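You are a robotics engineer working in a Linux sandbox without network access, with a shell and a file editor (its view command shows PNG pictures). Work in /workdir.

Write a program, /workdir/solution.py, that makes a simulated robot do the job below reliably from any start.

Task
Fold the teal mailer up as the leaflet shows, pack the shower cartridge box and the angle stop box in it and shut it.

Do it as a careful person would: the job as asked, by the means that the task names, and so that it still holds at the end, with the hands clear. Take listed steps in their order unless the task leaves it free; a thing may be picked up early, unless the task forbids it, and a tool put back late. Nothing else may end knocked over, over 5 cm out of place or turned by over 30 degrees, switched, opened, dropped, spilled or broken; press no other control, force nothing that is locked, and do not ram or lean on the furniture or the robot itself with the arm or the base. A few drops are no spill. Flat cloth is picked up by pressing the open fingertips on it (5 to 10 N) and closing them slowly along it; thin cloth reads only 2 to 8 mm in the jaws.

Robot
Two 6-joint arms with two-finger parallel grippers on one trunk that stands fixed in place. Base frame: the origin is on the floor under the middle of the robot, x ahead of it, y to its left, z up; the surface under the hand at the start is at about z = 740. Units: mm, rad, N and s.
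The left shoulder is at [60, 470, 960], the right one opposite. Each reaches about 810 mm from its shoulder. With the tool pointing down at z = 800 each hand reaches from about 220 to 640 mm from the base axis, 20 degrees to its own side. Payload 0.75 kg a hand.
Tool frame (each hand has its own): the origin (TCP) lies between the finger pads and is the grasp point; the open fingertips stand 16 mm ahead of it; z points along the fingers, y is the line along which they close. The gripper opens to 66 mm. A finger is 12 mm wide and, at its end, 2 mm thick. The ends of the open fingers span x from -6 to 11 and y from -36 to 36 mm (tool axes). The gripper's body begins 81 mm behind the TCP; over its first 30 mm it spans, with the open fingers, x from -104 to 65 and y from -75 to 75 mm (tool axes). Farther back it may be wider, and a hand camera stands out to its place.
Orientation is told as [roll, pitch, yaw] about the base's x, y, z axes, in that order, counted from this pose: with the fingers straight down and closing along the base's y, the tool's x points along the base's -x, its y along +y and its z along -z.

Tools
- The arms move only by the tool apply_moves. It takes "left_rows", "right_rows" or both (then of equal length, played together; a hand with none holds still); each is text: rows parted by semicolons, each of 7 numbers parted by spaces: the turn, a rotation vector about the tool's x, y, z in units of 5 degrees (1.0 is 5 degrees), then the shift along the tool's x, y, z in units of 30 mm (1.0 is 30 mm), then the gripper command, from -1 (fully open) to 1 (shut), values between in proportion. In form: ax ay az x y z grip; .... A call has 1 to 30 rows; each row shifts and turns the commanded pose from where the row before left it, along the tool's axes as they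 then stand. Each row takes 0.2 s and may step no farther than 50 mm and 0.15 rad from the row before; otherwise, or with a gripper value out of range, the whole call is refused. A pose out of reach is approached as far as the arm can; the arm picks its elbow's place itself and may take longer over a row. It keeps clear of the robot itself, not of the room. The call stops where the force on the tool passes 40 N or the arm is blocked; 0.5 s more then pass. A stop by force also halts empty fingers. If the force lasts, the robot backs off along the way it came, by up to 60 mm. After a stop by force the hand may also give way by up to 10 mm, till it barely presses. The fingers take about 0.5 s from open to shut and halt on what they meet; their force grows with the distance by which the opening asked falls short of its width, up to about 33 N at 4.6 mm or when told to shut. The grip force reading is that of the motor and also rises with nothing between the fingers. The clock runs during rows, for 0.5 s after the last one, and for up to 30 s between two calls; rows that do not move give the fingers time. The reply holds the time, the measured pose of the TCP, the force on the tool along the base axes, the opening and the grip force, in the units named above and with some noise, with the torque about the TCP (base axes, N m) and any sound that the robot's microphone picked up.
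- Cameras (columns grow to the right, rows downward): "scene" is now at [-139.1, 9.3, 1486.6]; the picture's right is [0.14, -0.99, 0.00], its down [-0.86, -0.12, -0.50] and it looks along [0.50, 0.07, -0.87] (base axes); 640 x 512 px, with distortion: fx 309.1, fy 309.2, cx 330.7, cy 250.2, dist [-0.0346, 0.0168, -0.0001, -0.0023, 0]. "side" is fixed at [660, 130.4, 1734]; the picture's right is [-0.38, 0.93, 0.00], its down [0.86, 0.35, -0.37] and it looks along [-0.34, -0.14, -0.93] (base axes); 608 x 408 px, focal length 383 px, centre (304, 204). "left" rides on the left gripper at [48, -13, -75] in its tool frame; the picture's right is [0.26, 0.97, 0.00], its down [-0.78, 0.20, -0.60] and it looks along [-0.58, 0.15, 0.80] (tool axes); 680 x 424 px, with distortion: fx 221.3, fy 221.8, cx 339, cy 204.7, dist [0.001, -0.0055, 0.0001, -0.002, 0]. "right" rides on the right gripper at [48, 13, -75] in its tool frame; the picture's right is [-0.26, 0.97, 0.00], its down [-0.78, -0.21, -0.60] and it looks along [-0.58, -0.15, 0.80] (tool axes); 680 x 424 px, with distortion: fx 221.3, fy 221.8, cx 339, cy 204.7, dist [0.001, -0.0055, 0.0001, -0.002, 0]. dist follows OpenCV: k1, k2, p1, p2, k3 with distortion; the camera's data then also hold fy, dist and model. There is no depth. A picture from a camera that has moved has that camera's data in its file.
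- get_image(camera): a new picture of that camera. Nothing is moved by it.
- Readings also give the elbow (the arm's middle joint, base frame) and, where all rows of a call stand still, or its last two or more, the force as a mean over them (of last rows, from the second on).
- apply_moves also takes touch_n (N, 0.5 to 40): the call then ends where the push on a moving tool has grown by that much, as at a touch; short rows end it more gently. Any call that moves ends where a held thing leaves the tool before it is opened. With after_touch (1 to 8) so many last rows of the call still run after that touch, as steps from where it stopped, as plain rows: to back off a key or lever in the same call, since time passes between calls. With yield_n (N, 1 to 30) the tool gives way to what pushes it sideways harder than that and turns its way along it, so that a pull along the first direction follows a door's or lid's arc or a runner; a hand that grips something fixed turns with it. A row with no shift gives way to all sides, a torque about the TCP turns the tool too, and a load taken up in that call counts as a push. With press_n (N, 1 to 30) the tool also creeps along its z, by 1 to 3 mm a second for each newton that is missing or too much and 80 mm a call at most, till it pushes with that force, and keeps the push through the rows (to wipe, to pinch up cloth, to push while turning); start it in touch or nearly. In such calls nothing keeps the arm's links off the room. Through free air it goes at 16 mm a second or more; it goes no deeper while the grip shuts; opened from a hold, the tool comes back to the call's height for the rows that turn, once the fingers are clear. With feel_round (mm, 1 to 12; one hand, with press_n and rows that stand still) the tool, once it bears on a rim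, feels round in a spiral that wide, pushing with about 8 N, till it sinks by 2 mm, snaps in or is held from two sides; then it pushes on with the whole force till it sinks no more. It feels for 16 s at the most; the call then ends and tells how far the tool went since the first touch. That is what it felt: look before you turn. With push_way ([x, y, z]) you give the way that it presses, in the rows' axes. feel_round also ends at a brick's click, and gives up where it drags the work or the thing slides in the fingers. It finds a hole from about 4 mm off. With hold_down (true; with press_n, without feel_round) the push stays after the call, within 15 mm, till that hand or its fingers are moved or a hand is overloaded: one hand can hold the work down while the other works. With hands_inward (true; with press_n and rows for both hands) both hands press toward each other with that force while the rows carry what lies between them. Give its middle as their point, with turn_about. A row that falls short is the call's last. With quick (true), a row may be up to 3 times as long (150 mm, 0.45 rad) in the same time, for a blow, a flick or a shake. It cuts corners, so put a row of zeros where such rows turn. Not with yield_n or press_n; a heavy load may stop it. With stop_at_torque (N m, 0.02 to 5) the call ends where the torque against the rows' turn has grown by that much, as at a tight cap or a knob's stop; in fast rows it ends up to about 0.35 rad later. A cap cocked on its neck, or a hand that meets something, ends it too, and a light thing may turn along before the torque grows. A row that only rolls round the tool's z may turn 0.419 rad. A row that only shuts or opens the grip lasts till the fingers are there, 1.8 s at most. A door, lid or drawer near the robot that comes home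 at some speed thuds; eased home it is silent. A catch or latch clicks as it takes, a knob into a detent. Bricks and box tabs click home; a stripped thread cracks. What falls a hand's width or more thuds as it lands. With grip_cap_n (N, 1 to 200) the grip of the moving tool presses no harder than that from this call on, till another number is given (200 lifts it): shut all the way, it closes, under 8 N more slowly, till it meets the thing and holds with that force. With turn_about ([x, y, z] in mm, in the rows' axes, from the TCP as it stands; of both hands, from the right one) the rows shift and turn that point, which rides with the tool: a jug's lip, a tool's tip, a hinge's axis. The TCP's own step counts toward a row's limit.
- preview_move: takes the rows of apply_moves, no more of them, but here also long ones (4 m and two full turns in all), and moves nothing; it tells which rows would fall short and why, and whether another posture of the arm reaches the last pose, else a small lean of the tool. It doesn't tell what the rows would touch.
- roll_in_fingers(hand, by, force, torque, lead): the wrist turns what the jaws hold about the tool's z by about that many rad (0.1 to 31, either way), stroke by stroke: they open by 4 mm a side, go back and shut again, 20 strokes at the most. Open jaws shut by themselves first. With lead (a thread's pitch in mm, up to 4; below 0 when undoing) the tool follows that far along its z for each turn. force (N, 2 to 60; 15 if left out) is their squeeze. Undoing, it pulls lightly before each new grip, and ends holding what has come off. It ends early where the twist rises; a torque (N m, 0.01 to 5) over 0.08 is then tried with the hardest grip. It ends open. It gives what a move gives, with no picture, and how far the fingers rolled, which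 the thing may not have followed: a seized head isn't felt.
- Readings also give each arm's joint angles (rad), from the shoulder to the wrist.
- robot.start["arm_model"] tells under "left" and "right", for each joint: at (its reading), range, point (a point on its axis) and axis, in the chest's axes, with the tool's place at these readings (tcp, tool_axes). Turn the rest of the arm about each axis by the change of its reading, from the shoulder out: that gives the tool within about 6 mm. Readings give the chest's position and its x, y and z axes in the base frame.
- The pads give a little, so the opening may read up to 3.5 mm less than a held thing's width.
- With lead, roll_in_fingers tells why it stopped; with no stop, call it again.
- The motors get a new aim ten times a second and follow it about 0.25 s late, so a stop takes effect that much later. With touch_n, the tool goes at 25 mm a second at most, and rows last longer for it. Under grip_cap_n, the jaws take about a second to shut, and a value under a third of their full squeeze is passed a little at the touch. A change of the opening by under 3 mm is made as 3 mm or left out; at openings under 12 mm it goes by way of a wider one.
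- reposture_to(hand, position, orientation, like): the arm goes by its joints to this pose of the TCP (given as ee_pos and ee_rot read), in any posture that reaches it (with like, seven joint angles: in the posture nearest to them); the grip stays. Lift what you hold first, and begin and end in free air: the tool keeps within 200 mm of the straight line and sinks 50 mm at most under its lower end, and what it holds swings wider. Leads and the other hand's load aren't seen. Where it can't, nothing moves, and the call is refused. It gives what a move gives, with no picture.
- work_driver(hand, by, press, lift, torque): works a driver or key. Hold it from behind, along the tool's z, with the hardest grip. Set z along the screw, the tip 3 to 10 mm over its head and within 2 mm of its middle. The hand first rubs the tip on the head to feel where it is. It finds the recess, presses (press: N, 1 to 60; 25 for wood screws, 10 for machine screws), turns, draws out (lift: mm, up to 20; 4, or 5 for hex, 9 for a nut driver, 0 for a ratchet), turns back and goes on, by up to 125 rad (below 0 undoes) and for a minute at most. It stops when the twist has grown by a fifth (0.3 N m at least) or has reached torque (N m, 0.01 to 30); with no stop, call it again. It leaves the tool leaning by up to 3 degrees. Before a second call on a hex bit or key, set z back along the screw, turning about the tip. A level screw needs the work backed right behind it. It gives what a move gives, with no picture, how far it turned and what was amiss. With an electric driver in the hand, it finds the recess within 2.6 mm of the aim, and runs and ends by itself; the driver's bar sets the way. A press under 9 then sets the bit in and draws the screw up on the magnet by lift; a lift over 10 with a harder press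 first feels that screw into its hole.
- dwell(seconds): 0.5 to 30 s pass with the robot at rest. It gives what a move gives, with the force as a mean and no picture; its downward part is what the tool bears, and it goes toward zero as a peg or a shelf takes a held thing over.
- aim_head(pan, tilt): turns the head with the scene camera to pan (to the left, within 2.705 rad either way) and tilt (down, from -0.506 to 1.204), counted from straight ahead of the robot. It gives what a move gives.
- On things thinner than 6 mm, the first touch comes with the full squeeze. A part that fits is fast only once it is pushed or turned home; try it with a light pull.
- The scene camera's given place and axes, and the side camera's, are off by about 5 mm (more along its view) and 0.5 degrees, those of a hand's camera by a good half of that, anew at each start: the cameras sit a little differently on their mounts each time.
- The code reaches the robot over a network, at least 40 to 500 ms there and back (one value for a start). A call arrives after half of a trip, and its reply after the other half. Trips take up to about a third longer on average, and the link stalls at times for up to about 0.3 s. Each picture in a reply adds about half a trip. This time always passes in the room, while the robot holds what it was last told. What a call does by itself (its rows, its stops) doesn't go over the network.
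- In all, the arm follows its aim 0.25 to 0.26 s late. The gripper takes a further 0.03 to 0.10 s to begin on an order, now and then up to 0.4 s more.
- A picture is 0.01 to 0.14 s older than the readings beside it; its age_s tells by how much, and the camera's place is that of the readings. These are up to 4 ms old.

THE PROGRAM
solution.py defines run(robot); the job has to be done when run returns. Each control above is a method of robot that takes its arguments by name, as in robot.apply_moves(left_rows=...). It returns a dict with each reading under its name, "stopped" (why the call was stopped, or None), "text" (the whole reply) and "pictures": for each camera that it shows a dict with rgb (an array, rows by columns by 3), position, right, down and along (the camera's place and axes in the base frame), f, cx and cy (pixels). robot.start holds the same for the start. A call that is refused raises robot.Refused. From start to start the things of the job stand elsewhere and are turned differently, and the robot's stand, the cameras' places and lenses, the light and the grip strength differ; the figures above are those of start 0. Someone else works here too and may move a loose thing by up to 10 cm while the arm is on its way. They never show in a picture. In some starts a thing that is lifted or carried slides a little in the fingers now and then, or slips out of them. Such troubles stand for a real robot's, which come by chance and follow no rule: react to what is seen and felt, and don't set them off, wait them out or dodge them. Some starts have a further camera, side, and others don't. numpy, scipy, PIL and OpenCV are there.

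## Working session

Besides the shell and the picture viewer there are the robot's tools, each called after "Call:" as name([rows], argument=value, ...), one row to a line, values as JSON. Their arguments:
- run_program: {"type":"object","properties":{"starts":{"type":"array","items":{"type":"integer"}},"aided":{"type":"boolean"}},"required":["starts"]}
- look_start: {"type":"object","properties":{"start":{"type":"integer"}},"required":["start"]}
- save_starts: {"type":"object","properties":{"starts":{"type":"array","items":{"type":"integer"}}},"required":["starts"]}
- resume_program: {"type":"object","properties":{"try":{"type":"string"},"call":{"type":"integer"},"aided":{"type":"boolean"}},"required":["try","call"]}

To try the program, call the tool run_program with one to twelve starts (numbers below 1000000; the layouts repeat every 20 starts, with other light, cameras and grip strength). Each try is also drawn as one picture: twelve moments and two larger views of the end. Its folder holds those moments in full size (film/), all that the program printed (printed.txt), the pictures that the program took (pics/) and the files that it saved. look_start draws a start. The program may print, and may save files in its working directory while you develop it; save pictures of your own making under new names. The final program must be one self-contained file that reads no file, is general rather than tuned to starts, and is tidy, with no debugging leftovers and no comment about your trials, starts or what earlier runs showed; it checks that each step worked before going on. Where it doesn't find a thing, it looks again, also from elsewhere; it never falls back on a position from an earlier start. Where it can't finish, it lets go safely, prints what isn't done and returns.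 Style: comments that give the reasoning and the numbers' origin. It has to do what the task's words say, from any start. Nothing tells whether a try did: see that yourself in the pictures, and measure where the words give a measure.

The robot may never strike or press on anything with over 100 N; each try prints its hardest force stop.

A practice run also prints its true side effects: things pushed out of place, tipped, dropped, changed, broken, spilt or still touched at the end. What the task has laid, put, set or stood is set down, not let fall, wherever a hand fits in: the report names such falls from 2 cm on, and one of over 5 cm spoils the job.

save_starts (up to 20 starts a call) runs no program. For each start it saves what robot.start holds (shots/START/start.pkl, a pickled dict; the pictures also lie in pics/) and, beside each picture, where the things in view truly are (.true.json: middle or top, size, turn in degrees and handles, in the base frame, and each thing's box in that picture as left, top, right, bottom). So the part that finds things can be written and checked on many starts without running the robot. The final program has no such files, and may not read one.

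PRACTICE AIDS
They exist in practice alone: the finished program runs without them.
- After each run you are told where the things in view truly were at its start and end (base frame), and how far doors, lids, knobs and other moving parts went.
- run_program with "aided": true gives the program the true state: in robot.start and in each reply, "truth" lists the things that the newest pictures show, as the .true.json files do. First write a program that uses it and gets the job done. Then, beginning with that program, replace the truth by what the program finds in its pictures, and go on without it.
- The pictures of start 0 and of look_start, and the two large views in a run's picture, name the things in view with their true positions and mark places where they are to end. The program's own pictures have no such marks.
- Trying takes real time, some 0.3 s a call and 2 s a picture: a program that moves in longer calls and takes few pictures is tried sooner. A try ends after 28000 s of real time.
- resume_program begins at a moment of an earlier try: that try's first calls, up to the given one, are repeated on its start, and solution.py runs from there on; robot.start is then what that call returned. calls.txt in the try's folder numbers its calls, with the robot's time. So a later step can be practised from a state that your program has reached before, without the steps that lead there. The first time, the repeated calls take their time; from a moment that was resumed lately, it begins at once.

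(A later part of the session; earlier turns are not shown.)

```bash
cd /workdir && cat dev/a_math.py dev/b_model.py dev/c_arm.py
```

```text
import re

import cv2
import numpy as np
from numpy.lib.stride_tricks import sliding_window_view
from scipy.spatial.transform import Rotation

EX, EY, EZ = np.eye(3)
TABLE = 740.0


class Trouble(Exception):
    """A step did not work out."""


class OutOfReach(Trouble):
    """The arm cannot take a pose, or not smoothly."""


def vec(*a):
    return np.array(a, float)


def unit(v):
    return np.asarray(v, float) / np.linalg.norm(v)


def sind(a):
    return np.sin(np.radians(a))


def cosd(a):
    return np.cos(np.radians(a))


def wrap(a, period=360):
    return (a + period / 2) % period - period / 2


def expm(v):
    return cv2.Rodrigues(np.array(v, float))[0]


def logm(R):
    return Rotation.from_matrix(R).as_rotvec()


def rot(axis, degrees):
    return expm(unit(axis) * np.radians(degrees))


def heading(degrees):
    return vec(cosd(degrees), sind(degrees), 0)


def frame(z, y):
    """Tool axes with the fingers along z, closing as nearly along y as can be."""
    z = unit(z)
    y = unit(y - z * (y @ z))
    return np.c_[np.cross(y, z), y, z]


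def slant(way, dip, up):
    """Fingers along the level direction `way`, dipped by `dip` degrees, one above the other.

    up = 1 puts the tool's +y on top, -1 its -y.
    """
    return frame(way * cosd(dip) - EZ * sind(dip), up * (way * sind(dip) + EZ * cosd(dip)))


# ------------------------------------------------------------------ the mailer's shape
# Its own axes: x along the long side, y from the front wall toward the lid, z up, the
# origin under the middle of the floor. The outline is that of the flat blank, in mm.
CARD = 3.0
HUB = vec(0, 45, 0)  # the flat blank fits in a circle of 218 mm about this point of it


def both_halves(half):
    return half + [(-x, y) for x, y in half[::-1]]


def strip(x0, x1, y):
    return [(x0, -y), (x1, -y), (x1, y), (x0, y)]


EAR = [(90, 53.2), (132, 54), (136.6, 58.8), (136.6, 84.6), (112, 98.7), (90, 100.3)]
WING = [(82, 104.6), (88.5, 106.2), (94.8, 109.5), (103.8, 117.2), (110.2, 125.5), (117, 136.2),
        (123, 147.8), (123, 180.9), (82, 195.5)]
# name: the panel it hangs on, a point of its crease, the way out from there, its outline
PANELS = {
    'floor': (None, (0, 0), (1, 0), strip(-93.3, 93.3, 51.5)),
    'front': ('floor', (0, -51.5), (0, -1), both_halves([(11, -102), (90, -102), (90, -51.5)])),
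    'back': ('floor', (0, 51.5), (0, 1), both_halves([(90, 51.5), (90, 102.6)])),
    'lid': ('back', (0, 102.6), (0, 1), both_halves([(82, 102.6), (82, 202.1)])),
    'tuck': ('lid', (0, 202.1), (0, 1),
             both_halves([(76.5, 202.1), (76.5, 229), (74.3, 236), (69.8, 241), (63.5, 245), (55, 247)])),
}
END = {1: ' right', -1: ' left'}
for _side, _end in END.items():
    for _name, _parent, _x, _outline in (
            ('front ear', 'front', 90, [(x, -y) for x, y in EAR]),
            ('back ear', 'back', 90, EAR),
            ('wing', 'lid', 82, WING),
            ('outer', 'floor', 93.3, strip(93.3, 144.3, 52.7)),
            ('rim', 'outer' + _end, 144.3, strip(144.3, 151.1, 48.5)),
            ('inner', 'rim' + _end, 151.1, [(151.1, -48.5), (199.5, -45.8), (199.5, 45.8), (151.1, 48.5)])):
        PANELS[_name + _end] = (_parent, (_side * _x, 0), (_side, 0), [(_side * x, y) for x, y in _outline])
INDEX = {name: i for i, name in enumerate(PANELS)}
CORNERS = [np.array([(x, y, z) for x, y in panel[3] for z in (0, CARD)]) for panel in PANELS.values()]
# CARRIED[i, j]: panel i moves when crease j turns
CARRIED = np.eye(len(PANELS), dtype=bool)
for _name, _panel in PANELS.items():
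    if _panel[0]:
        CARRIED[INDEX[_name]] |= CARRIED[INDEX[_panel[0]]]


def bounding_planes(name):
    """A panel as the planes that bound it (normal, offset), and which of these faces are teal.

    Both sides and the creases are; the cut edges show the brown flutes.
    """
    outline = np.array(PANELS[name][3], float)
    sides = np.roll(outline, -1, 0) - outline
    normals = sides[:, ::-1] * vec(1, -1) / np.linalg.norm(sides, axis=1, keepdims=True)
    normals *= np.sign(normals[0] @ (outline[0] - outline.mean(0)))
    creases = [(crease, out) for other, (parent, crease, out, _) in PANELS.items() if parent and name in (other, parent)]
    teal = [any(abs(n @ out) > 0.999 and abs((p - crease) @ out) < 0.1 for crease, out in creases)
            for n, p in zip(normals, outline)]
    planes = np.c_[normals, np.zeros(len(outline)), (normals * outline).sum(1)]
    return np.r_[planes, [(0, 0, 1, CARD), (0, 0, -1, 0)]], np.array(teal + [True, True])


def outline_samples(spacing):
    """Panel, place and direction of points along both faces' outlines."""
    found = []
    for i, (_, _, _, outline) in enumerate(PANELS.values()):
        outline = np.array(outline, float)
        for a, b in zip(outline, np.roll(outline, -1, 0)):
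            n = max(1, int(np.linalg.norm(b - a) / spacing))
            found += [(i, *(a + (b - a) * (k + 0.5) / n), z, *(b - a) / n, 0) for k in range(n) for z in (0, CARD)]
    found = np.array(found)
    # The thumb notch takes 22 mm out of the front wall's edge.
    found = found[(np.abs(found[:, 1]) > 12) | (found[:, 2] > -100)]
    return found[:, 0].astype(int), found[:, 1:4], found[:, 4:]


PLANES = [bounding_planes(name) for name in PANELS]
SAMPLES = outline_samples(5)


def place_panels(x, y, angles):
    """Rotation, shift, crease axis and crease point of each panel; angles[0] is the yaw."""
    R, t, axes = [rot(EZ, angles[0])], [vec(x, y, TABLE)], [EZ]
    points = [t[0]]
    for (parent, crease, out, _), angle in zip(list(PANELS.values())[1:], angles[1:]):
        j, crease, axis = INDEX[parent], vec(*crease, CARD / 2), vec(out[1], -out[0], 0)
        turn = rot(axis, angle)
        axes.append(R[j] @ axis)
        points.append(t[j] + R[j] @ crease)
        t.append(t[j] + R[j] @ (crease - turn @ crease))
        R.append(R[j] @ turn)
    return np.array(R), np.array(t), np.array(axes), np.array(points)


# ------------------------------------------------------------------ the arms
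JOINTS = [0, 1, 3, 4, 5, 6]  # the third of the seven readings belongs to no joint
# Measured on the arms: how stiff each joint's motor is (N mm/rad), and by how much (rad)
# friction keeps it short of its aim.
STIFFNESS = vec(80, 230, 220, 50, 90, 15) * 1000
STICKING = vec(0.004, 0.0115, 0.0085, 0.004, 0.0035, 0.006)
OPEN = 66.0
TIP = vec(3, 0, 16)  # middle of the shut fingertips, in tool axes
# The finger on the +y side with the jaws shut: a pyramid from the tip to the knuckle, then a post.
FINGER = np.array([(-3, 0, 16), (9, 0, 16), (-3, 2.5, 16), (9, 2.5, 16), (-21, 7, -58), (29, 6, -52),
                   (29, 20, -52), (24, 27, -60), (-21, 26, -60), (-21, 8, -81), (19, 8, -81),
                   (19, 30, -81), (-21, 30, -81)], float)


def block(xs, ys, zs):
    return np.array([(x, y, z) for x in xs for y in ys for z in zs], float)


# The gripper's body is a cross of the fingers' rail and the camera bracket, then comes the wrist.
BODY = [block((-22, 22), (-75, 75), (-120, -81)), block((-104, 65), (-25, 25), (-140, -65)),
        block((-35, 35), (-35, 35), (-230, -110))]


class Kinematics:
    def __init__(self, start, hand):
        model, chest = start['arm_model'][hand], np.array(start['chest position'], float)
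        self.at = np.array(model['at'])[JOINTS]
        self.low, self.high = np.array(model['range'])[JOINTS].T
        self.points = np.array(model['point'], float)[JOINTS] + chest
        self.axes = np.array([unit(model['axis'][j]) for j in JOINTS])
        self.tcp = np.array(model['tcp']) + chest
        self.tool = Rotation.from_matrix(np.array(model['tool_axes']).T).as_matrix()

    def forward(self, q):
        """The TCP, the tool's axes, and each joint's axis and a point on it."""
        R, t, axes, points = np.eye(3), np.zeros(3), [], []
        for axis, point, turn in zip(self.axes, self.points, q - self.at):
            axes.append(R @ axis)
            points.append(R @ point + t)
            Q = expm(axis * turn)
            t, R = t + R @ (point - Q @ point), R @ Q
        return R @ self.tcp + t, R @ self.tool, np.array(axes), np.array(points)

    def inverse(self, p, R, q):
        """Joint angles near q for a pose, and what is left (mm; turns count at the hand's length)."""
        q = np.array(q, float)
        for _ in range(60):
            now, Q, axes, points = self.forward(q)
            error = np.r_[p - now, logm(R @ Q.T) * 200]
            if np.abs(error).max() < 0.01:
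                break
            J = np.r_[np.cross(axes, now - points).T, axes.T * 200]
            step = np.linalg.solve(J.T @ J + np.eye(6) * min(100, error @ error * 0.01 + 1e-3), J.T @ error)
            q += step * min(1, 0.3 / np.abs(step).max())
        return q, np.abs(error).max()

    def posture(self, p, R):
        """The one posture used for a pose: elbow up, wrist bent downward."""
        q = self.inverse(p, R, self.at)[0]
        if q[4] < 0:
            q[3:] = q[3] + np.pi, -q[4], q[5] + np.pi
        return wrap(q, 2 * np.pi)

    def allows(self, q):
        return bool(((q > self.low + 0.06) & (q < self.high - 0.06)).all())


class Arm:
    """One arm, steered by the true pose (p, R) of a working point `tip` on the tool.

    The motors get that pose's joint angles, less the encoders' offsets that the cameras
    have shown, plus what friction will swallow, plus what it takes to press with `force`.
    """

    def __init__(self, bot, hand):
        self.bot, self.hand = bot, hand
        self.side = -1 if hand == 'left' else 1  # the arm reaches in along side * y
        self.kin = Kinematics(bot.reading, hand)
        self.offsets = np.zeros(6)
        self.tip, self.opening = TIP, OPEN
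        # Per joint: a steady lag and the friction's band, learnt from moves through the air.
        self.lag = np.c_[np.zeros(6), STICKING]
        self.lag_cov = np.tile(np.diag([0.003 ** 2, 0.002 ** 2]), (6, 1, 1))
        self.restart()

    def read_pose(self):
        r = self.bot.reading
        turn = Rotation.from_euler('xyz', r[self.hand + '_ee_rot']).as_matrix()
        return np.array(r[self.hand + '_ee_pos'], float), turn @ np.diag([-1.0, 1, -1])

    def read_joints(self, pose=None):
        near = np.array(self.bot.reading[self.hand + '_joint angles'])[JOINTS]
        return self.kin.inverse(*(pose or self.read_pose()), near)[0]

    def true_pose(self):
        return self.kin.forward(self.read_joints() + self.offsets)[:2]

    def where(self):
        p, R = self.true_pose()
        return p + R @ self.tip

    def gap(self):
        return self.bot.reading[self.hand + '_opening']

    def felt(self):
        return np.array(self.bot.reading[self.hand + '_ft_force'], float)

    def from_here(self):
        """Plan on from where the hand has got to, not from where it was sent."""
        self.q, self.p, self.R = self.read_joints(), self.where(), self.true_pose()[1]

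    def restart(self):
        """After a stop the robot takes the measured pose as its command."""
        self.from_here()
        self.sent, self.aim = self.read_pose(), self.q.copy()
        self.force, self.extra, self.lean, self.give = np.zeros(3), np.zeros(3), np.zeros(6), np.zeros(6)

    def work_with(self, tip):
        self.p, self.tip = self.p + self.R @ (tip - self.tip), tip

    def row(self, p, R, opening):
        """The row that takes the command toward this pose, as far as a row may."""
        p0, R0 = self.sent
        turn = logm(R0.T @ R)
        part = 1 / max(1, np.linalg.norm(p - p0) / 49, np.linalg.norm(turn) / 0.147)
        self.sent = p0 + (p - p0) * part, R0 @ expm(turn * part)
        values = np.r_[np.degrees(turn) / 5 * part, (p - p0) @ R0 / 30 * part, np.clip(1 - 2 * opening / OPEN, -1, 1)]
        return ' '.join('%.5f' % v for v in values)

    def solve(self, p, R, near):
        q, left = self.kin.inverse(p - R @ self.tip, R, near + self.offsets)
        if left > 0.5 or not self.kin.allows(q - self.offsets):
            raise OutOfReach(f'the {self.hand} hand cannot reach {np.round(p)}')
        return q - self.offsets

    def plan(self, way):
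        """Commands, one a row, through the waypoints: dicts of p, R, opening, force, step (mm a row), n (rows)."""
        before, commands = dict(self.__dict__), []
        try:
            for point in way:
                p0, R0, f0 = self.p, self.R, self.force
                p1, R1, f1 = point.get('p', p0), point.get('R', R0), point.get('force', f0)
                self.opening = point.get('opening', self.opening)
                turn = logm(R0.T @ R1)
                # A row may carry the TCP 50 mm and 0.15 rad; the rest is room for the corrections.
                n = int(np.ceil(max(point.get('n', 1), np.linalg.norm(p1 - p0) / point.get('step', 25),
                                    np.linalg.norm(p1 - p0 - (R1 - R0) @ self.tip) / 34,
                                    np.linalg.norm(turn) / 0.1) - 1e-6))
                for t in np.arange(1, n + 1) / n:
                    commands += self.step_to(p0 + (p1 - p0) * t, R0 @ expm(turn * t), f0 + (f1 - f0) * t)
                self.p, self.R, self.force = p1, R1, f1
        except OutOfReach:
            self.__dict__.update(before)
            raise
        return commands

    def step_to(self, p, R, force):
        q = self.solve(p, R, self.q)
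        if np.abs(q - self.q).max() > 0.35:
            raise OutOfReach(f'the {self.hand} wrist would whip round at {np.round(p)}')
        _, _, axes, points = self.kin.forward(q + self.offsets)
        give = np.cross(axes, p - points) @ (force + self.extra * force.any()) / STIFFNESS
        # Friction acts against the way a joint last went; it flips within a milliradian.
        self.lean = np.clip(self.lean + (q - self.q + 0.3 * (give - self.give)) / 0.001, -1, 1)
        self.lag_cov = self.lag_cov + np.diag([np.abs(q - self.q).max() * 0.006 ** 2, 0])
        self.q, self.give = q, give
        before, self.aim = self.aim, q + self.lag[:, 0] + self.lean * self.lag[:, 1] + give
        (p0, R0), (p1, R1) = self.kin.forward(before)[:2], self.kin.forward(self.aim)[:2]
        n = int(max(np.linalg.norm(p1 - p0) / 48, np.linalg.norm(logm(R0.T @ R1)) / 0.145)) + 1
        return [self.command(before + (self.aim - before) * (i + 1) / n) for i in range(n)]

    def command(self, aim):
        return *self.kin.forward(aim)[:2], self.opening

    def learn(self, q_before):
        """Kalman step for each joint that has just slid to rest in free air."""
        q = self.read_joints()
        for j in range(6):
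            if abs(q[j] - q_before[j]) > 0.003 and abs(self.lean[j]) == 1:
                h, P = vec(1, self.lean[j]), self.lag_cov[j]
                gain = P @ h / (h @ P @ h + 0.002 ** 2)
                self.lag[j] += gain * (self.aim[j] - q[j] - h @ self.lag[j])
                P -= np.outer(gain, h @ P)

    def follow(self, way, **options):
        return self.bot.play({self: way}, **options)

    def go(self, **point):
        return self.follow([point])

    def fly(self, way, within=None):
        """Follow the way through free air; with `within`, nudge until that near its end."""
        self.bot.fly({self: way}, within)

    def insist(self, within, most):
        """In touch: push on, by up to `most` N more than planned, till the tip is that near its place."""
        for _ in range(3):
            short = self.p - self.where()
            if np.linalg.norm(short) < within:
                return True
            self.q = self.read_joints()
            _, _, axes, points = self.kin.forward(self.q + self.offsets)
            levers = np.cross(axes, self.p - points)
            extra = self.extra + 0.7 * np.linalg.solve(levers.T @ (levers / STIFFNESS[:, None]), short)
            self.extra = extra / max(1, np.linalg.norm(extra) / most)
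            self.follow([{}])
        return np.linalg.norm(self.p - self.where()) < within

    def swing_way(self, p, R, **point):
        """Waypoints that turn all joints evenly, which no wrist singularity can upset."""
        q0, q1 = self.q, self.solve(p, R, self.kin.posture(p - R @ self.tip, R) - self.offsets)
        n = int(np.abs(q1 - q0).max() / 0.055) + 1
        poses = [self.kin.forward(q0 + (q1 - q0) * i / n + self.offsets)[:2] for i in range(1, n + 1)]
        return [dict(point, p=tcp + Q @ self.tip, R=Q, step=40) for tcp, Q in poses]

    def fingers(self):
        """Corner points of both fingers in the base frame."""
        p, R = self.true_pose()
        return [p + ((FINGER + EY * self.gap() / 2) * vec(1, s, 1)) @ R.T for s in (1, -1)]

    def links(self):
        """Rough convex bodies of the gripper's body, the forearm and the upper arm."""
        p, R, _, points = self.kin.forward(self.read_joints() + self.offsets)
        cube = block(*[(-32, 32)] * 3)
        return [p + part @ R.T for part in BODY] + [np.r_[points[i] + cube, points[j] + cube] for i, j in ((1, 2), (2, 4))]
```

```bash
cd /workdir && cat dev/d_sight.py
```

```text
# ------------------------------------------------------------------ seeing
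BLUR = 1.1  # px: the cameras' own softness and the smoothing against their grain


def look_up(image, uv):
    return cv2.remap(image, uv[..., 0].astype(np.float32), uv[..., 1].astype(np.float32), cv2.INTER_LINEAR)


def across(uv, normal, steps):
    return uv[:, None] + normal[:, None] * steps[:, None]


def camera_pose(picture):
    axes = np.array([picture['right'], picture['down'], picture['along']], float).T
    return np.array(picture['position'], float), Rotation.from_matrix(axes).as_matrix()


class View:
    """A picture freed of lens distortion, with its camera's pose."""

    def __init__(self, camera, picture):
        self.camera = camera
        self.given = self.p, self.R = camera_pose(picture)
        self.f, self.c = vec(picture['f'], picture.get('fy', picture['f'])), vec(picture['cx'], picture['cy'])
        K = np.array([[self.f[0], 0, self.c[0]], [0, self.f[1], self.c[1]], [0, 0, 1]])
        dist = np.array(picture.get('dist', np.zeros(5)), float)
        self.rgb = cv2.undistort(np.ascontiguousarray(picture['rgb'], np.uint8), K, dist)
        self.shape = self.rgb.shape[:2]
        inside = cv2.undistort(np.full(self.shape, 255, np.uint8), K, dist)
        self.usable = (cv2.erode(inside, np.ones((3, 3), np.uint8), borderValue=0) > 250).astype(np.float32)
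        self.soft = cv2.GaussianBlur(self.rgb.astype(np.float32), (0, 0), 0.7)
        red, green = self.soft[..., 0], self.soft[..., 1]
        # Green less red, over their sum, is about +0.3 on the card, -0.2 on wood and 0 on the
        # robot. The plain difference places a blurred edge truly; black pixels tell nothing.
        self.teal = green - red
        self.evidence = np.clip((self.teal - 0.08 * (green + red)) / 6, -1, 1) * self.usable

    def local(self, P):
        return (P - self.p) @ self.R

    def pixel(self, P):
        Q = self.local(P)
        return Q[..., :2] / np.maximum(Q[..., 2:], 5) * self.f + self.c

    def rays(self, uv):
        return np.c_[(np.reshape(uv, (-1, 2)) - self.c) / self.f, np.ones(np.size(uv) // 2)] @ self.R.T

    def at_height(self, uv, z):
        rays = self.rays(uv)
        return self.p + rays * (z - self.p[2]) / rays[:, 2:]

    def cover(self, bodies):
        """Mask of the pixels that these convex bodies cover."""
        mask, near = np.zeros(self.shape, np.uint8), 8
        for corners in bodies:
            Q = self.local(corners)
            behind, ahead = Q[Q[:, 2] < near, None], Q[None, Q[:, 2] >= near]
            if ahead.size:
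                cut = behind + (ahead - behind) * (near - behind[..., 2:]) / (ahead - behind)[..., 2:]
                Q = np.r_[ahead[0], cut.reshape(-1, 3)]
                outline = cv2.convexHull(((Q[:, :2] / Q[:, 2:] * self.f + self.c) * 16).astype(np.int32))
                cv2.fillConvexPoly(mask, outline, 1, cv2.LINE_8, 4)
        return mask

    def ignore(self, bodies, margin):
        self.usable[cv2.dilate(self.cover(bodies), np.ones((2 * margin + 1,) * 2, np.uint8)) > 0] = 0
        self.evidence *= self.usable

    def cast(self, uv, R, t):
        """How deep these pixels see into the posed mailer, and whether they see teal."""
        rays = np.float32(self.rays(uv).T)
        depth, teal = np.full(rays.shape[1], np.inf, np.float32), np.zeros(rays.shape[1], np.float32)
        for (planes, faces), Q, p in zip(PLANES, R, t):
            normals = planes[:, :3] @ Q.T
            slope = np.float32(normals) @ rays + np.float32(1e-9)
            reach = np.float32(planes[:, 3] + normals @ (p - self.p))[:, None] / slope
            entry = np.where(slope < 0, reach, 0)
            near = entry.max(0)
            hit = (near < np.where(slope > 0, reach, depth).min(0)) & (near > 0)
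            depth[hit], teal[hit] = near[hit], faces[entry[:, hit].argmax(0)]
        return depth.reshape(uv.shape[:-1]), teal.reshape(uv.shape[:-1])

    def edges(self, R, t):
        """Samples where the posed mailer shows an end of the teal.

        Gives their panels, places, pixels, normals, lengths (px) and the pattern of teal across them.
        """
        panel, P, along = SAMPLES
        P, along = np.einsum('nij,nj->ni', R[panel], P) + t[panel], np.einsum('nij,nj->ni', R[panel], along)
        uv, distance = self.pixel(P), self.local(P)[:, 2]
        d = self.pixel(P + along / 2) - self.pixel(P - along / 2)
        length = np.linalg.norm(d, axis=1) + 1e-9
        normal = d[:, ::-1] * vec(1, -1) / length[:, None]
        depth, teal = self.cast(across(uv, normal, vec(-0.05, 0.05)), R, t)
        keep = np.flatnonzero((teal[:, 0] != teal[:, 1]) & (depth.min(1) > distance - 1.5) & (distance > 20)
                              & (look_up(self.usable, across(uv, normal, vec(-4, 0, 4))).min(1) > 0.99))
        fine = np.arange(-6, 6, 0.5) + 0.25
        blur = np.exp(-0.5 * ((fine[:, None] - np.arange(-4, 5)) / BLUR) ** 2)
        pattern = self.cast(across(uv[keep], normal[keep], fine), R, t)[1] @ (blur / blur.sum(0))
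        clear = np.ptp(pattern, axis=1) > 0.55  # slits and far cut edges are too thin to show
        return *(part[keep[clear]] for part in (panel, P, uv, normal, length)), pattern[clear]

    def edge_offsets(self, uv, normal, pattern, reach):
        """How far along each normal the pattern shows in the picture (nan if not within reach)."""
        if not len(uv):
            return np.zeros(0)
        pattern = pattern - pattern.mean(1, keepdims=True)
        strength = np.linalg.norm(pattern, axis=1, keepdims=True)
        line = across(uv, normal, np.arange(-reach - 5, reach + 6.0))
        seen, usable, evidence = (sliding_window_view(look_up(image, line), 9, 1) for image in (self.teal, self.usable, self.evidence))
        likeness = np.einsum('nsk,nk->ns', seen, pattern) / strength / (3 * seen.std(2) + 1e-3)
        a, b, c = likeness[:, :-2], likeness[:, 1:-1], likeness[:, 2:]
        # A peak counts if it has the pattern's shape and runs from teal to something else.
        valid = (usable.min(2) > 0.99) & (evidence.max(2) > 0.7) & (seen.min(2) < 0.35 * seen.max(2))
        peak = (b > a) & (b >= c) & (b > 0.8) & valid[:, 1:-1]
        offset = np.where(peak, np.arange(-reach, reach + 1) + (c - a) / np.maximum(4 * b - 2 * a - 2 * c, 1e-6), 1e9)
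        offset = offset[np.arange(len(uv)), np.abs(offset).argmin(1)]
        return np.where(offset < 1e8, offset, np.nan)

    def agreement(self, bodies):
        """Teal pixels less other pixels within these bodies' silhouette."""
        mask = self.cover(bodies)
        return cv2.mean(self.evidence, mask)[0] * cv2.countNonZero(mask)


class Sight:
    """A Kalman filter over all that the pictures tell.

    Its state (mm, degrees): per arm six encoder offsets and the hand camera's error on its
    mount; the head camera's error; the mailer's x, y, yaw and its sixteen crease angles.
    """
    FIRST = {'left': 0, 'right': 12, 'scene': 24}
    XY, ANGLES = 30, 32

    def __init__(self, bot):
        self.bot = bot
        # The maker's figures: tips 2 to 6 degrees off, mostly at the wrist; the head camera
        # 5 mm and 0.5 degrees off, a hand camera a good half of that.
        arm = [1, 0.6, 0.6, 3, 2, 2] + [3] * 3 + [0.3] * 3
        self.x = np.zeros(self.ANGLES + len(PANELS))
        self.P = np.diag(np.r_[arm, arm, [6] * 3, [0.5] * 3, [0.01] * (2 + len(PANELS))] ** 2)
        self.x[self.XY] = 400
        self.mounts, self.fast = {}, set()
        for arm in bot.arms:
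            (p, R), (cp, cR) = arm.read_pose(), camera_pose(bot.reading['pictures'][arm.hand])
            self.mounts[arm.hand] = R.T @ (cp - p), R.T @ cR

    # --- the mailer as now believed
    def centre(self):
        return vec(*self.x[self.XY:self.ANGLES], TABLE)

    def yaw(self):
        return self.x[self.ANGLES]

    def axes(self):
        return rot(EZ, self.yaw()).T

    def point(self, x, y, z):
        return self.centre() + vec(x, y, z) @ self.axes()

    def angle(self, panel):
        return self.x[self.ANGLES + INDEX[panel]]

    def panels(self, x=None):
        x = self.x if x is None else x
        return place_panels(x[self.XY], x[self.XY + 1], x[self.ANGLES:])

    def bodies(self, x=None):
        return [corners @ R.T + t for corners, R, t in zip(CORNERS, *self.panels(x)[:2])]

    def posed(self, panel, point, angles):
        """Where a point of the blank would be at these crease angles, and its panel's rotation."""
        x = self.x.copy()
        for name, angle in angles.items():
            x[self.ANGLES + INDEX[name]] = angle
        R, t = (part[INDEX[panel]] for part in self.panels(x)[:2])
        return R @ point + t, R

    def reset(self, i, value, spread):
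        self.P[i, :] = self.P[:, i] = 0
        self.x[i], self.P[i, i] = value, spread ** 2

    def expect(self, panel, angle, spread):
        self.reset(self.ANGLES + INDEX[panel], angle, spread)

    def expect_place(self, p, yaw, mm, degrees):
        self.reset(self.XY, p[0], mm)
        self.reset(self.XY + 1, p[1], mm)
        self.expect('floor', yaw, degrees)

    def settle(self, angles):
        """These creases are held by the fold from now on."""
        for panel, angle in angles.items():
            self.expect(panel, angle, 0.5)
        self.fast |= set(angles)

    def loosen(self):
        """Any step may shift the mailer a little; folded creases sag, flat ones take a slight set."""
        creases = [0 if name in self.fast else 4 if self.angle(name) > 15 else 1 for name in list(PANELS)[1:]]
        i = np.arange(self.XY, len(self.x))
        self.P[i, i] += vec(6, 6, 2.5, *creases) ** 2

    # --- pictures
    def view(self, camera):
        view = View(camera, self.bot.picture(camera))
        if camera != 'scene':
            shift, turn = self.mounts[camera]
            tool = view.R @ turn.T
            view.joints = self.bot.arm(camera).read_joints((view.p - tool @ shift, tool))
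        self.aim(view, self.x)
        for arm in self.bot.arms:
            view.ignore(*((arm.fingers(), 8) if arm.hand == camera else (arm.fingers() + arm.links(), 3)))
        return view

    def aim(self, view, x):
        """Pose the view's camera for state x; returns how its shift and turn (rad) follow x."""
        i, B = self.FIRST[view.camera], np.zeros((6, len(x)))
        if view.camera == 'scene':
            tool, (p, R) = np.eye(3), view.given
        else:
            tcp, tool, axes, points = self.bot.arm(view.camera).kin.forward(view.joints + np.radians(x[i:i + 6]))
            shift, turn = self.mounts[view.camera]
            p, R = tcp + tool @ shift, tool @ turn
            B[:, i:i + 6] = np.radians(np.r_[np.cross(axes, p - points).T, axes.T])
            i += 6
        view.p, view.R = p + tool @ x[i:i + 3], expm(tool @ np.radians(x[i + 3:i + 6])) @ R
        B[:3, i:i + 3], B[3:, i + 3:i + 6] = tool, np.radians(tool)
        return B

    def match(self, view, x, reach):
        """Offsets (px) from the model's edges to the picture's, how they follow x, and their weights."""
        B = self.aim(view, x)
        R, t, axes, points = self.panels(x)
        panel, P, uv, normal, length, pattern = view.edges(R, t)
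        C, n = view.local(P), normal * view.f
        pull = np.c_[n, -(n * C[:, :2]).sum(1) / C[:, 2]] / C[:, 2:] @ view.R.T
        J = -np.c_[pull, np.cross(P - view.p, pull)] @ B
        J[:, self.XY:self.ANGLES] = pull[:, :2]
        J[:, self.ANGLES:] = np.radians(np.einsum('nj,nkj->nk', pull, np.cross(axes, P[:, None] - points))) * CARRIED[panel]
        # Neighbouring samples err alike, so 20 px of edge count as one.
        return view.edge_offsets(uv, normal, pattern, reach), J, np.minimum(length, 6) / 20, uv, panel

    def fit(self, views, x):
        """Robust Gauss-Newton from x, with a shrinking search; returns state, information, hits and their share."""
        prior = np.linalg.inv(self.P)
        for reach in (30, 20, 12, 8, 5, 4, 3, 3):
            offset, J, worth = (np.concatenate(part) for part in list(zip(*(self.match(view, x, reach) for view in views)))[:3])
            share, found = worth[np.abs(offset) < 1.5].sum() / max(worth.sum(), 1e-6), np.isfinite(offset)
            offset, J, worth = offset[found], J[found], worth[found]
            step, scale = np.zeros(len(x)), max(reach / 4, 1)
            for _ in range(4):
                weight = worth / (1 + ((offset - J @ step) / scale) ** 2) ** 2 / scale ** 2
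                information = J.T @ (J * weight[:, None]) + prior
                step = np.linalg.solve(information, J.T @ (weight * offset) + prior @ (self.x - x))
            x = x + step
        return x, information, int((np.abs(offset) < 1.5).sum()), share

    def accept(self, views, x, information, hits, share, least):
        """Take a fit in, if it explains enough of the edges."""
        self.bot.debug_fit(views, x, hits, share)
        good = share >= least and hits >= 40
        if good:
            P = np.linalg.inv(information)
            self.x, self.P = x, (P + P.T) / 2
            for arm in self.bot.arms:
                i = self.FIRST[arm.hand]
                arm.offsets = np.radians(x[i:i + 6])
        for view in views:
            self.aim(view, self.x)
        return good

    def calibrate(self, camera):
        """Fit one picture of a camera whose pose is still in doubt, from several guesses at it."""
        views, spread, random = [self.view(camera)], np.linalg.cholesky(self.P), np.random.default_rng(0)
        fits = []
        for i in range(12):
            fits.append(self.fit(views, self.x + spread @ random.normal(size=len(self.x)) * (i > 0)))
            if fits[-1][3] > 0.9:
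                break
        return self.accept(views, *max(fits, key=lambda f: f[2] * f[3] - (f[0] - self.x) @ np.linalg.solve(self.P, f[0] - self.x)), 0.7)

    def search(self, view, yaws):
        """Slide the mailer's silhouette over the head camera's picture, at each of these yaws."""
        best, evidence = (-np.inf,), np.pad(view.evidence, 100)
        for yaw in yaws:
            x = self.x.copy()
            x[self.ANGLES] = yaw
            mask = view.cover(self.bodies(x))
            left, top, width, height = cv2.boundingRect(mask)
            shape = np.pad(mask[top:top + height, left:left + width], 5)
            # Teal inside counts for it, teal in a band around it against it.
            template = np.float32(2.0 * shape - cv2.dilate(shape, np.ones((11, 11), np.uint8)))
            _, score, _, place = cv2.minMaxLoc(cv2.matchTemplate(evidence, template, cv2.TM_CCORR))
            best = max(best, (score, yaw, *(vec(*place) - 95 - (left, top))))
        hub = self.point(*HUB)
        shift = view.at_height(view.pixel(hub) + best[2:], TABLE)[0] - hub
        self.expect_place(self.centre() + shift, best[1], 15, 5)

    def scan(self, views, x):
        """Swing each loose crease through its range; keep what fits the silhouettes clearly better."""
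        for view in views:
            self.aim(view, x)

        def score(i, angle):
            bodies = self.bodies(np.r_[x[:i], angle, x[i + 1:]])
            return sum(view.agreement(bodies) for view in views) - 1.5 * abs(angle - x[i])

        changed = False
        for name in list(PANELS)[1:]:
            i = self.ANGLES + INDEX[name]
            if name not in self.fast:
                best, angle = max((score(i, angle), angle) for angle in range(0, 110, 6))
                if best > score(i, x[i]) + 60:
                    x[i], changed = angle, True
                    self.expect(name, angle, 10)
        return changed

    def find(self, views, anywhere=False):
        """Bring the mailer's state up to date from these views, the head camera's first."""
        before = self.x.copy(), self.P.copy()
        for searching in (anywhere, True):
            for _ in range(2 * searching):
                self.search(views[0], self.yaw() + np.arange(0, 360, 4))
            fit = self.fit(views, self.x)
            for _ in range(3):
                x = fit[0].copy()
                if len(views) == 1 or not self.scan(views, x):
                    break
                fit = self.fit(views, x)
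            if self.accept(views, *fit, 0.6):
                return True
            self.x, self.P = before[0].copy(), before[1].copy()
        return False
```

```bash
cd /workdir && cat dev/e_bot.py && sed -n 1,330p dev/f_job.py
```

```text
# ------------------------------------------------------------------ the robot as a whole
class Bot:
    def __init__(self, robot):
        self.robot, self.reading = robot, robot.start
        self.arms = self.left, self.right = Arm(self, 'left'), Arm(self, 'right')
        self.sight = Sight(self)

    def arm(self, hand):
        return self.left if hand == 'left' else self.right

    def call(self, control, **arguments):
        reply = getattr(self.robot, control)(**arguments)
        if 'left_ee_pos' in reply:
            self.reading = reply
        return reply

    def picture(self, camera):
        return self.call('get_image', camera=camera)['pictures'][camera]

    def play(self, ways, **options):
        """Take each arm along its way, together. False if the robot stopped short."""
        before = {arm: dict(arm.__dict__) for arm in ways}
        try:
            plans = {arm: arm.plan(way) for arm, way in ways.items()}
        except OutOfReach:
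            for arm in ways:
                arm.__dict__.update(before[arm])
            raise
        count, done = max(map(len, plans.values())), 0
        for _ in range(count + 3):
            rows = {arm.hand + '_rows': ';'.join(arm.row(*plan[min(i, len(plan) - 1)]) for i in range(done, min(done + 30, count)))
                    for arm, plan in plans.items()}
            reply, options = self.call('apply_moves', **rows, **options), {}
            if 'left the tool' in (reply['stopped'] or ''):
                # Card sliding past a finger counts as a loss. Any stop slackens both arms, so both go on.
                for arm in self.arms:
                    arm.sent = arm.read_pose()
                    plans.setdefault(arm, [arm.command(arm.aim)])
                done += max(int(re.search(r'row (\d+)', reply['text']).group(1)), 1)
                count = max(count, done + 2)
            elif reply['stopped'] or 'short' in reply['text']:
                for arm in self.arms:
                    arm.restart()
                return False
            else:
                done += 30
            if done >= count:
                break
        return True

    def fly(self, ways, within=None):
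        for arm in ways:
            arm.extra = np.zeros(3)
        for _ in range(4):
            before = {arm: arm.read_joints() for arm in ways}
            if not self.play({arm: [dict(way[0], force=np.zeros(3))] + way[1:] for arm, way in ways.items()}):
                raise Trouble('a hand met something on its way')
            for arm in ways:
                arm.learn(before[arm])
            ways = {arm: [{}] for arm in ways if within and np.linalg.norm(arm.where() - arm.p) > within}
            if not ways:
                break
            for arm in ways:
                arm.q = arm.read_joints()


# ------------------------------------------------------------------ the job
# Pairs of spots on small outer flaps, opposite each other.
FAR_SPOTS = [((-180, 0), (180, 0)), ((0, 228), (0, -76)), ((-112, -74), (112, 74)), ((112, -74), (-112, 74))]
WORK_SPOT, WORK_YAW = vec(353, 0, TABLE), -90
TURNING_SPOT = vec(378, -40, TABLE)  # that circle clears the leaflet and both boxes here


def spring(angle):
    """Degrees by which a crease springs back from this bend."""
    return min(angle, 10.6 + 0.36 * angle)


def strain(angle, rest):
    """A crease's moment at this angle, in N mm for each mm of its length."""
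    return 1.15 * np.clip((angle - rest) / spring(overbend(rest)), 0, 1)


def overbend(rest):
    """The bend from which a crease springs back to `rest`."""
    return 16.6 + rest / 0.64


class Job(Bot):
    def park(self, *arms):
        self.fly({arm: arm.swing_way(vec(330, -arm.side * 330, 960), slant(EY * arm.side, 80, arm.side), opening=OPEN)
                  for arm in arms})

    def view_way(self, arm, out=135, ahead=-20, height=150, dip=65):
        """The way to a pose beside the working spot from which the hand's camera sees the mailer."""
        R = frame(slant(EY * arm.side, dip, 1)[:, 2], EX)
        arm.work_with(TIP)
        return arm.swing_way(WORK_SPOT + vec(ahead, -arm.side * out, height), min((R, R @ rot(EZ, 180)), key=lambda R: R[2, 0]), opening=OPEN)

    def survey(self):
        self.fly({arm: self.view_way(arm) for arm in self.arms if not arm.force.any()})
        self.sight.loosen(3, 1.5)
        return self.sight.look('scene', 'left', 'right', tries=6)

    def calibrate(self):
        """Show each hand camera the flat blank from several sides, to learn the arm's errors."""
        middle = self.sight.point(0, 45, 0)
        spot = vec(np.clip(middle[0] - 50, 310, 390), np.clip(middle[1], -70, 70), TABLE)
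        for arm in self.arms:
            s, seen = arm.side, 0
            arm.work_with(TIP)
            # out to the side, forward, height, turn of the heading, dip, roll about the fingers
            for out, ahead, height, turn, dip, roll in (
                    (90, -10, 150, 0, 85, 0), (60, 0, 80, -45, 80, -30), (60, 20, 70, 0, 55, -60),
                    (110, 0, 70, 0, 40, 0), (50, 30, 60, 20, 45, 0), (30, 10, 60, 10, 65, 50),
                    (80, 0, 70, -10, 75, 85), (60, -20, 120, 0, 70, 10)):
                R = slant(heading(s * (90 + turn)), dip, s) @ rot(EZ, s * roll)
                try:
                    arm.fly(arm.swing_way(spot + vec(ahead, -s * out, height), R))
                except OutOfReach:
                    continue
                seen += self.sight.look(arm.hand, tries=12, share=0.65)
            self.park(arm)
            if seen < 4:
                raise Trouble(f'the {arm.hand} camera does not make out the blank')

    def touch_down(self, spots, push, opening=0):
        """Set the fingertips on the card; spots gives each arm its place and tool axes."""
        for arm, (_, R) in spots.items():
            arm.work_with(TIP + 6 * EX if opening else TIP - EY * np.sign(R[2, 1]) * 2)
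        self.fly({arm: arm.swing_way(p + 70 * EZ, R, opening=opening) for arm, (p, R) in spots.items()})
        self.fly({arm: [dict(p=p + 7 * EZ)] for arm, (p, _) in spots.items()}, within=2)
        self.play({arm: [dict(p=p, force=-2 * EZ, step=4), dict(force=-push * EZ, n=2)] for arm, (p, _) in spots.items()})

    def lift_off(self, *arms, by=60):
        self.fly({arm: [dict(n=2), dict(p=arm.p + 8 * EZ, step=4), dict(p=arm.p + by * EZ)] for arm in arms})

    def drag(self, spots, shift, turn, push=5):
        """Shift and turn the mailer about its hub under the fingertips, which grip it better than the table does."""
        sight = self.sight
        hub = sight.point(*HUB)

        def carried(p, t):
            return hub + shift * t + rot(EZ, turn * t) @ (p - hub)

        self.touch_down(spots, push)
        # The card creeps behind the fingers by about an eighth of the way, more if they hurry.
        steps = np.linspace(0, 1.12 + 2 / max(abs(turn), np.linalg.norm(shift), 6), 3 + int(max(np.linalg.norm(shift) / 4, abs(turn) / 1.5)))
        self.play({arm: [dict(p=carried(p, t), force=push * (0.6 * unit(carried(p, t + 0.01) - carried(p, t)) - EZ))
                         for t in steps[1:]] for arm, (p, _) in spots.items()})
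        self.say('drag %s %.0f' % (shift, turn), *spots)
        self.lift_off(*spots)
        sight.expect_place(carried(sight.centre(), 1), sight.yaw() + turn, 12, 6)

    def placed(self):
        off = self.sight.centre() - WORK_SPOT
        return abs(wrap(WORK_YAW - self.sight.yaw())) < 4 and abs(off[0]) < 5 and abs(off[1]) < 12

    def drag_blank(self):
        """One stroke that brings the flat blank nearer to the working pose."""
        sight = self.sight
        hub, left = sight.point(*HUB), wrap(WORK_YAW - sight.yaw())
        shift = (WORK_SPOT + rot(EZ, WORK_YAW) @ HUB if abs(left) <= 50 else TURNING_SPOT) - hub
        # One finger only shifts the blank; it takes two, far apart, to turn it.
        if np.linalg.norm(shift) > 50 or abs(left) < 4:
            turn, spots = 0, {self.left if hub[1] + shift[1] / 2 > 0 else self.right: hub + CARD * EZ}
        else:
            turn = np.clip(left, -50, 50)
            pairs = [[sight.point(*spot, CARD) for spot in pair[::way]] for pair in FAR_SPOTS for way in (1, -1)]
            pair = max(pairs, key=lambda p: unit(p[0] - p[1]) @ heading(90 - 0.56 * turn))
            # Set down a little behind, the fingers creep over the middles of their flaps.
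            spots = {arm: p - np.cross(EZ, p - hub) * np.radians(turn) / 16 for arm, p in zip(self.arms, pair)}
        # The hands lean away from the robot's deck at near spots, from the leaflet at far ones.
        self.drag({arm: (p, slant(heading(arm.side * (90 + (380 - p[0]) / 9)), 60, arm.side)) for arm, p in spots.items()}, shift, turn)

    def pin(self, arm, x, y, way, dip, push, flip=1):
        self.touch_down({arm: (self.sight.point(x, y, CARD), slant(way, dip, arm.side * flip))}, push)

    def abreast(self, arm, dip):
        """Tool axes for reaching in from the arm's own side, the fingers side by side, the bulky part on top."""
        X, Y, _ = self.sight.axes()
        R = frame(slant(-arm.side * X, dip, 1)[:, 2], Y)
        return min((R, R @ rot(EZ, 180)), key=lambda R: R[2, 0])

    def hold_flap(self, arm):
        """Hold the blank down by the flat outer wall on the arm's own side, between the ears."""
        if not arm.force.any():
            self.touch_down({arm: (self.sight.point(arm.side * 114, -15, CARD), self.abreast(arm, 41))}, 16, 30)

    def pinch(self, arm, crease, out, length, start, end, up=None, squeeze=(7, 10), press=11):
        """Fold a flap up with one hand: one fingertip pins the card, the other pad takes the flap's edge.

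        crease: a point on it; out: the level way from there to the flap; start, end: the flap's angles.
        """
        back = 6
        pin, axis = crease - out * back + CARD * EZ, np.cross(out, EZ)
        # Of the two ways round, take the one that leaves the wrist's roll nearer to its middle.
        up = up or min((1, -1), key=lambda up: abs(arm.kin.posture(pin, slant(-out, 90, up))[5]))
        along = max(length * sind(start) - 0.3, 0)

        def grasp(angle):
            x, z = back + length * cosd(angle) + 1.5 * sind(angle), length * sind(angle) - 1.5 * cosd(angle) - 1.2
            tilt = np.degrees(np.arctan2(z, x) - np.arcsin(along / np.hypot(x, z)))
            return rot(axis, tilt) @ slant(-out, 90, up), np.sqrt(x * x + z * z - along ** 2) - 0.1 * along

        def pose(R, width):
            return dict(p=pin - R[:, 1] * up * (width - span) / 2, R=R)

        R, span = grasp(start)
        arm.work_with(TIP + EY * up * span / 2)
        wide = min(span + 8, OPEN)
        over = pose(R, wide)['p']
        arm.fly(arm.swing_way(over + (25 + along) * EZ, R, opening=wide))
        arm.fly([dict(p=over + 5 * EZ)], within=1.2)
        arm.follow([dict(p=over, force=-2 * EZ, step=3), dict(force=-press * EZ, n=2)])
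        self.S['w'] = span
        arm.follow([dict(p=pin, opening=span - 11, n=5)], grip_cap_n=squeeze[0])
        o = f'pinch w{arm.gap():.1f}/{span:.1f} F{arm.felt()[2]:.0f} |'
        for i, angle in enumerate(np.linspace(start, end, 2 + int((end - start) / 11))[1:]):
            R, width = grasp(angle)
            self.S['w'] = width
            arm.follow([dict(pose(R, width), opening=width - 12, n=2)], grip_cap_n=squeeze[i > 0])
            o += f' {angle:.0f}:{self.tr()} w{arm.gap() - width:.0f}'
            if arm.gap() < width - 9:
                break
        self.S['w'] = 0
        # Take the weight off first: a finger that opens while it presses digs into the card.
        wide = min(arm.gap() + 12, OPEN)
        clear = pose(R, wide)['p'] + 5 * EZ
        arm.follow([dict(force=0 * EZ, opening=arm.gap(), n=2), dict(p=arm.p + 5 * EZ, n=2), dict(p=clear, opening=wide, n=2)])
        arm.fly([dict(p=arm.p + 55 * EZ)])
        self.say(o)

    def sweep(self, arm, holder, way):
        """Play a way with forces, the holder bracing against their level part."""
        down, ways = holder.force[2] * EZ, {arm: [dict(point, n=1, step=50) for point in way]}
        if down.any():
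            ways[holder] = [dict(force=down - 0.4 * point['force'] * vec(1, 1, 0)) for point in way]
        if not self.play(ways) and down.any():
            holder.go(force=down, n=2)

    def hold_front(self, arm, x, lean=18):
        """Grip the upright front wall by its faces; returns the grip's place and axes."""
        sight = self.sight
        p = sight.posed('front', vec(x, -80, CARD / 2), {})[0]
        Q = sight.posed('front', EZ, {'front': max(sight.angle('front'), 80)})[1]
        down = rot(Q[:, 2], lean * arm.side) @ Q[:, 1]
        R = min((frame(down, Q[:, 2] * s) for s in (1, -1)), key=lambda R: abs(arm.kin.posture(p, R)[5]))
        arm.work_with(TIP)
        arm.fly(arm.swing_way(p - 55 * down, R, opening=30))
        arm.fly([dict(p=p)], within=2)
        arm.follow([dict(opening=0, n=4)], grip_cap_n=200)
        return p, R

    def start_back(self, arm, holder, top=60):
        """The back wall has no free edge, so it is pinned flat and the floor is swung up from it."""
        sight, side = self.sight, arm.side
        X, Y, _ = sight.axes()
        self.pin(holder, -side * 60, 72, rot(EZ, -20 * side) @ X * side, 47, 10)
        p, R = self.hold_front(arm, side * 52)
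        crease = sight.point(0, 51.5, CARD / 2)

        def swung(angle):
            Q = rot(X, -angle)
            return dict(p=crease + Q @ (p - crease), R=rot(X, -0.8 * angle) @ R,
                        force=Q @ EZ * strain(angle, 0) * 180 / 103)

        arm.follow([swung(angle) for angle in np.linspace(0, top, 13)[1:]])
        self.say('swung', arm, holder)
        rest = top - spring(top)
        arm.follow([dict(swung(angle), force=0 * EZ) for angle in np.linspace(top, rest, 6)[1:]])
        holder.fly([dict(n=2), dict(p=holder.p + 8 * EZ, step=4), dict(p=holder.p + 110 * EZ - side * 110 * X)])
        arm.fly([dict(swung(angle), force=0 * EZ) for angle in np.linspace(rest, 0, 6)[1:]])
        # Left alone now, the blank may tip over onto its lid.
        self.hold_flap(holder)
        arm.fly([dict(opening=30, n=3), dict(p=p - 60 * R[:, 2])])
        sight.expect('back', rest, 5)
        self.say('back started')

    def push_back(self, arm, holder, top, hold=30):
        """Take the lid between the open fingers, from the side, and carry it over until the back wall is at `top`."""
        sight, side = self.sight, arm.side
        X, Y, _ = sight.axes()
        rest = sight.angle('back')
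        self.hold_flap(holder)
        along = slant(rot(EZ, -5 * side) @ X * -side, 16, side)[:, 2]

        def touch(angle, bent, clear=0):
            # The finger slides toward the crease as it goes, so that its friction holds the floor down.
            reach = np.interp(angle, (25, 135), (176, 140))
            p, Q = sight.posed('lid', vec(side * 68, reach, -clear), {'back': angle, 'lid': sight.angle('lid') + 9 * bent})
            roll = np.interp(angle, (25, 135), (35, 86))  # as far as the wrist's range allows
            return dict(p=p, R=frame(along, side * rot(X, roll) @ EZ), force=Q[:, 2] * 2 * bent)

        arm.work_with(TIP - EY * side * OPEN / 2)
        first = touch(rest, 0, 18)
        arm.fly(arm.swing_way(first['p'] + side * 80 * X + 60 * EZ, first['R'], opening=OPEN))
        arm.fly([dict(p=first['p'] + side * 75 * X), dict(p=first['p'])])
        for part in np.array_split(np.linspace(rest, top, 27), 3):
            self.sweep(arm, holder, [touch(angle, strain(angle, rest) / 1.15) for angle in part])
            self.say('push %.0f' % part[-1], arm, holder)
        for _ in range(hold // 30):
            self.call('dwell', seconds=30)
            self.say('held', arm)
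        rest = top - spring(top)
        self.sweep(arm, holder, [touch(angle, strain(angle, rest) / 1.15) for angle in np.linspace(top, rest - 12, 14)])
        self.say('back', arm, holder)
        self.fly({arm: [dict(p=arm.p + side * 90 * X)],
                  holder: [dict(n=2), dict(p=holder.p + 8 * EZ, step=4), dict(p=holder.p + 70 * EZ - side * 100 * X)]})
        sight.expect('back', rest, 5)
        self.say('back')

    def push_front(self, arm, holder, top, hold=30):
        sight, side = self.sight, arm.side
        X, Y, _ = sight.axes()
        rest = sight.angle('front')
        self.pin(holder, -side * 50, 20, side * X, 45, 11)

        def touch(angle):
            edge, Q = sight.posed('front', vec(side * 35, -102, 0), {'front': angle})
            slope = max(angle, 84)
            steep = np.interp(angle, (30, 60), (0.8, 0.3))
            return dict(p=edge - 9 * (EZ * sind(slope) - Y * cosd(slope)),
                        force=(Q[:, 2] + steep * Q[:, 1]) * strain(angle, rest) * 180 / 45)

        R = frame(-EZ, Y * side)
        R = min((R, R @ rot(EZ, 180)), key=lambda R: -R[:, 0] @ X * side)
        arm.work_with(TIP - EY * 20 * np.sign(R[:, 1] @ Y))
        first = touch(rest)['p'] - 8 * Y
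        arm.fly(arm.swing_way(first + 60 * EZ, R, opening=40))
        arm.fly([dict(p=first)], within=2)
        for part in np.array_split(np.linspace(rest, top, 24), 3):
            self.sweep(arm, holder, [touch(angle) for angle in part])
            self.say('push %.0f' % part[-1], arm, holder)
        for _ in range(hold // 30):
            self.call('dwell', seconds=30)
            self.say('held', arm)
        rest = top - spring(top)
        self.sweep(arm, holder, [dict(touch(angle), force=0 * EZ) for angle in np.linspace(top, rest - 10, 9)])
        self.lift_off(arm, holder, by=70)
        sight.expect('front', rest, 5)
        self.say('front')

    def unpin(self, holder):
        back = -holder.R[:, 2]
        return [dict(n=2), dict(p=holder.p + 8 * back, step=4), dict(p=holder.p + 110 * back)]

    def push_ears(self, arm, holder, top=150, hold=20):
        """Fold one side's ears in with the open fingers side by side; in the end they wedge both ears at once."""
        sight, side = self.sight, arm.side
        X, Y, _ = sight.axes()
        self.hold_flap(holder)
        R = self.abreast(arm, 36)
        arm.work_with(TIP)

        def touch(wall, angle):
            way, ear = (1 if wall == 'back' else -1), wall + ' ear' + END[side]
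            # Sliding down the ear, the finger's friction holds the floor on the table.
            height = np.interp(angle, (0, top), (29, 17))
            p, Q = sight.posed(ear, vec(side * 124, way * (51.5 + height), 0), {ear: angle})
            x, y, z = sight.axes() @ (p - Q[:, 2] * np.interp(angle, (90, 150), (0, 2.5)) - sight.centre())
            opening = min(2 * way * y, OPEN)
            return dict(p=sight.point(x, y - way * opening / 2, z), opening=opening, force=-1.5 * side * X * (angle > 45))

        for wall, last in (('back', 125), ('front', top)):
            first = touch(wall, -16)
            clear = first['p'] + side * 45 * X
            arm.fly(arm.swing_way(clear + 50 * EZ, R, opening=OPEN) if wall == 'back' else [dict(p=arm.p + side * 45 * X, opening=OPEN)])
            arm.fly([dict(p=clear), dict(p=first['p'])], within=3)
            for part in np.array_split(np.linspace(-10, last, 27), 3):
                self.sweep(arm, holder, [touch(wall, angle) for angle in part])
                self.say('ear %.0f' % part[-1], arm, holder)
            if wall == 'front':
                self.call('dwell', seconds=hold)
                self.say('held', arm)
            self.sweep(arm, holder, [dict(touch(wall, angle), force=0 * EZ) for angle in np.linspace(last, 45, 10)])
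            self.say('ear', arm)
        self.fly({arm: [dict(p=arm.p + side * 30 * X + 20 * EZ), dict(p=arm.p + side * 60 * X + 80 * EZ)], holder: self.unpin(holder)})
        for wall in ('front', 'back'):
            sight.expect(wall + ' ear' + END[side], 90, 8)

    def side_edge(self, side, angles, y=0):
        """The side flap's free edge at these angles of its three creases."""
        return self.sight.posed('inner' + END[side], vec(side * 199.8, y, 0),
                                {name + END[side]: angle for name, angle in zip(('outer', 'rim', 'inner'), angles)})

    def raise_side(self, arm, holder):
        """Run the lower of the open fingers under the side flap and lift it upright."""
        sight, side = self.sight, arm.side
        X = sight.axes()[0] * side
        rests = vec(*(sight.angle(name + END[side]) for name in ('outer', 'rim', 'inner')))
        dip = 30

        def touch(outer, bent, depth=20):
            angles = vec(outer, *(rests[1:] + 8 * bent))
```

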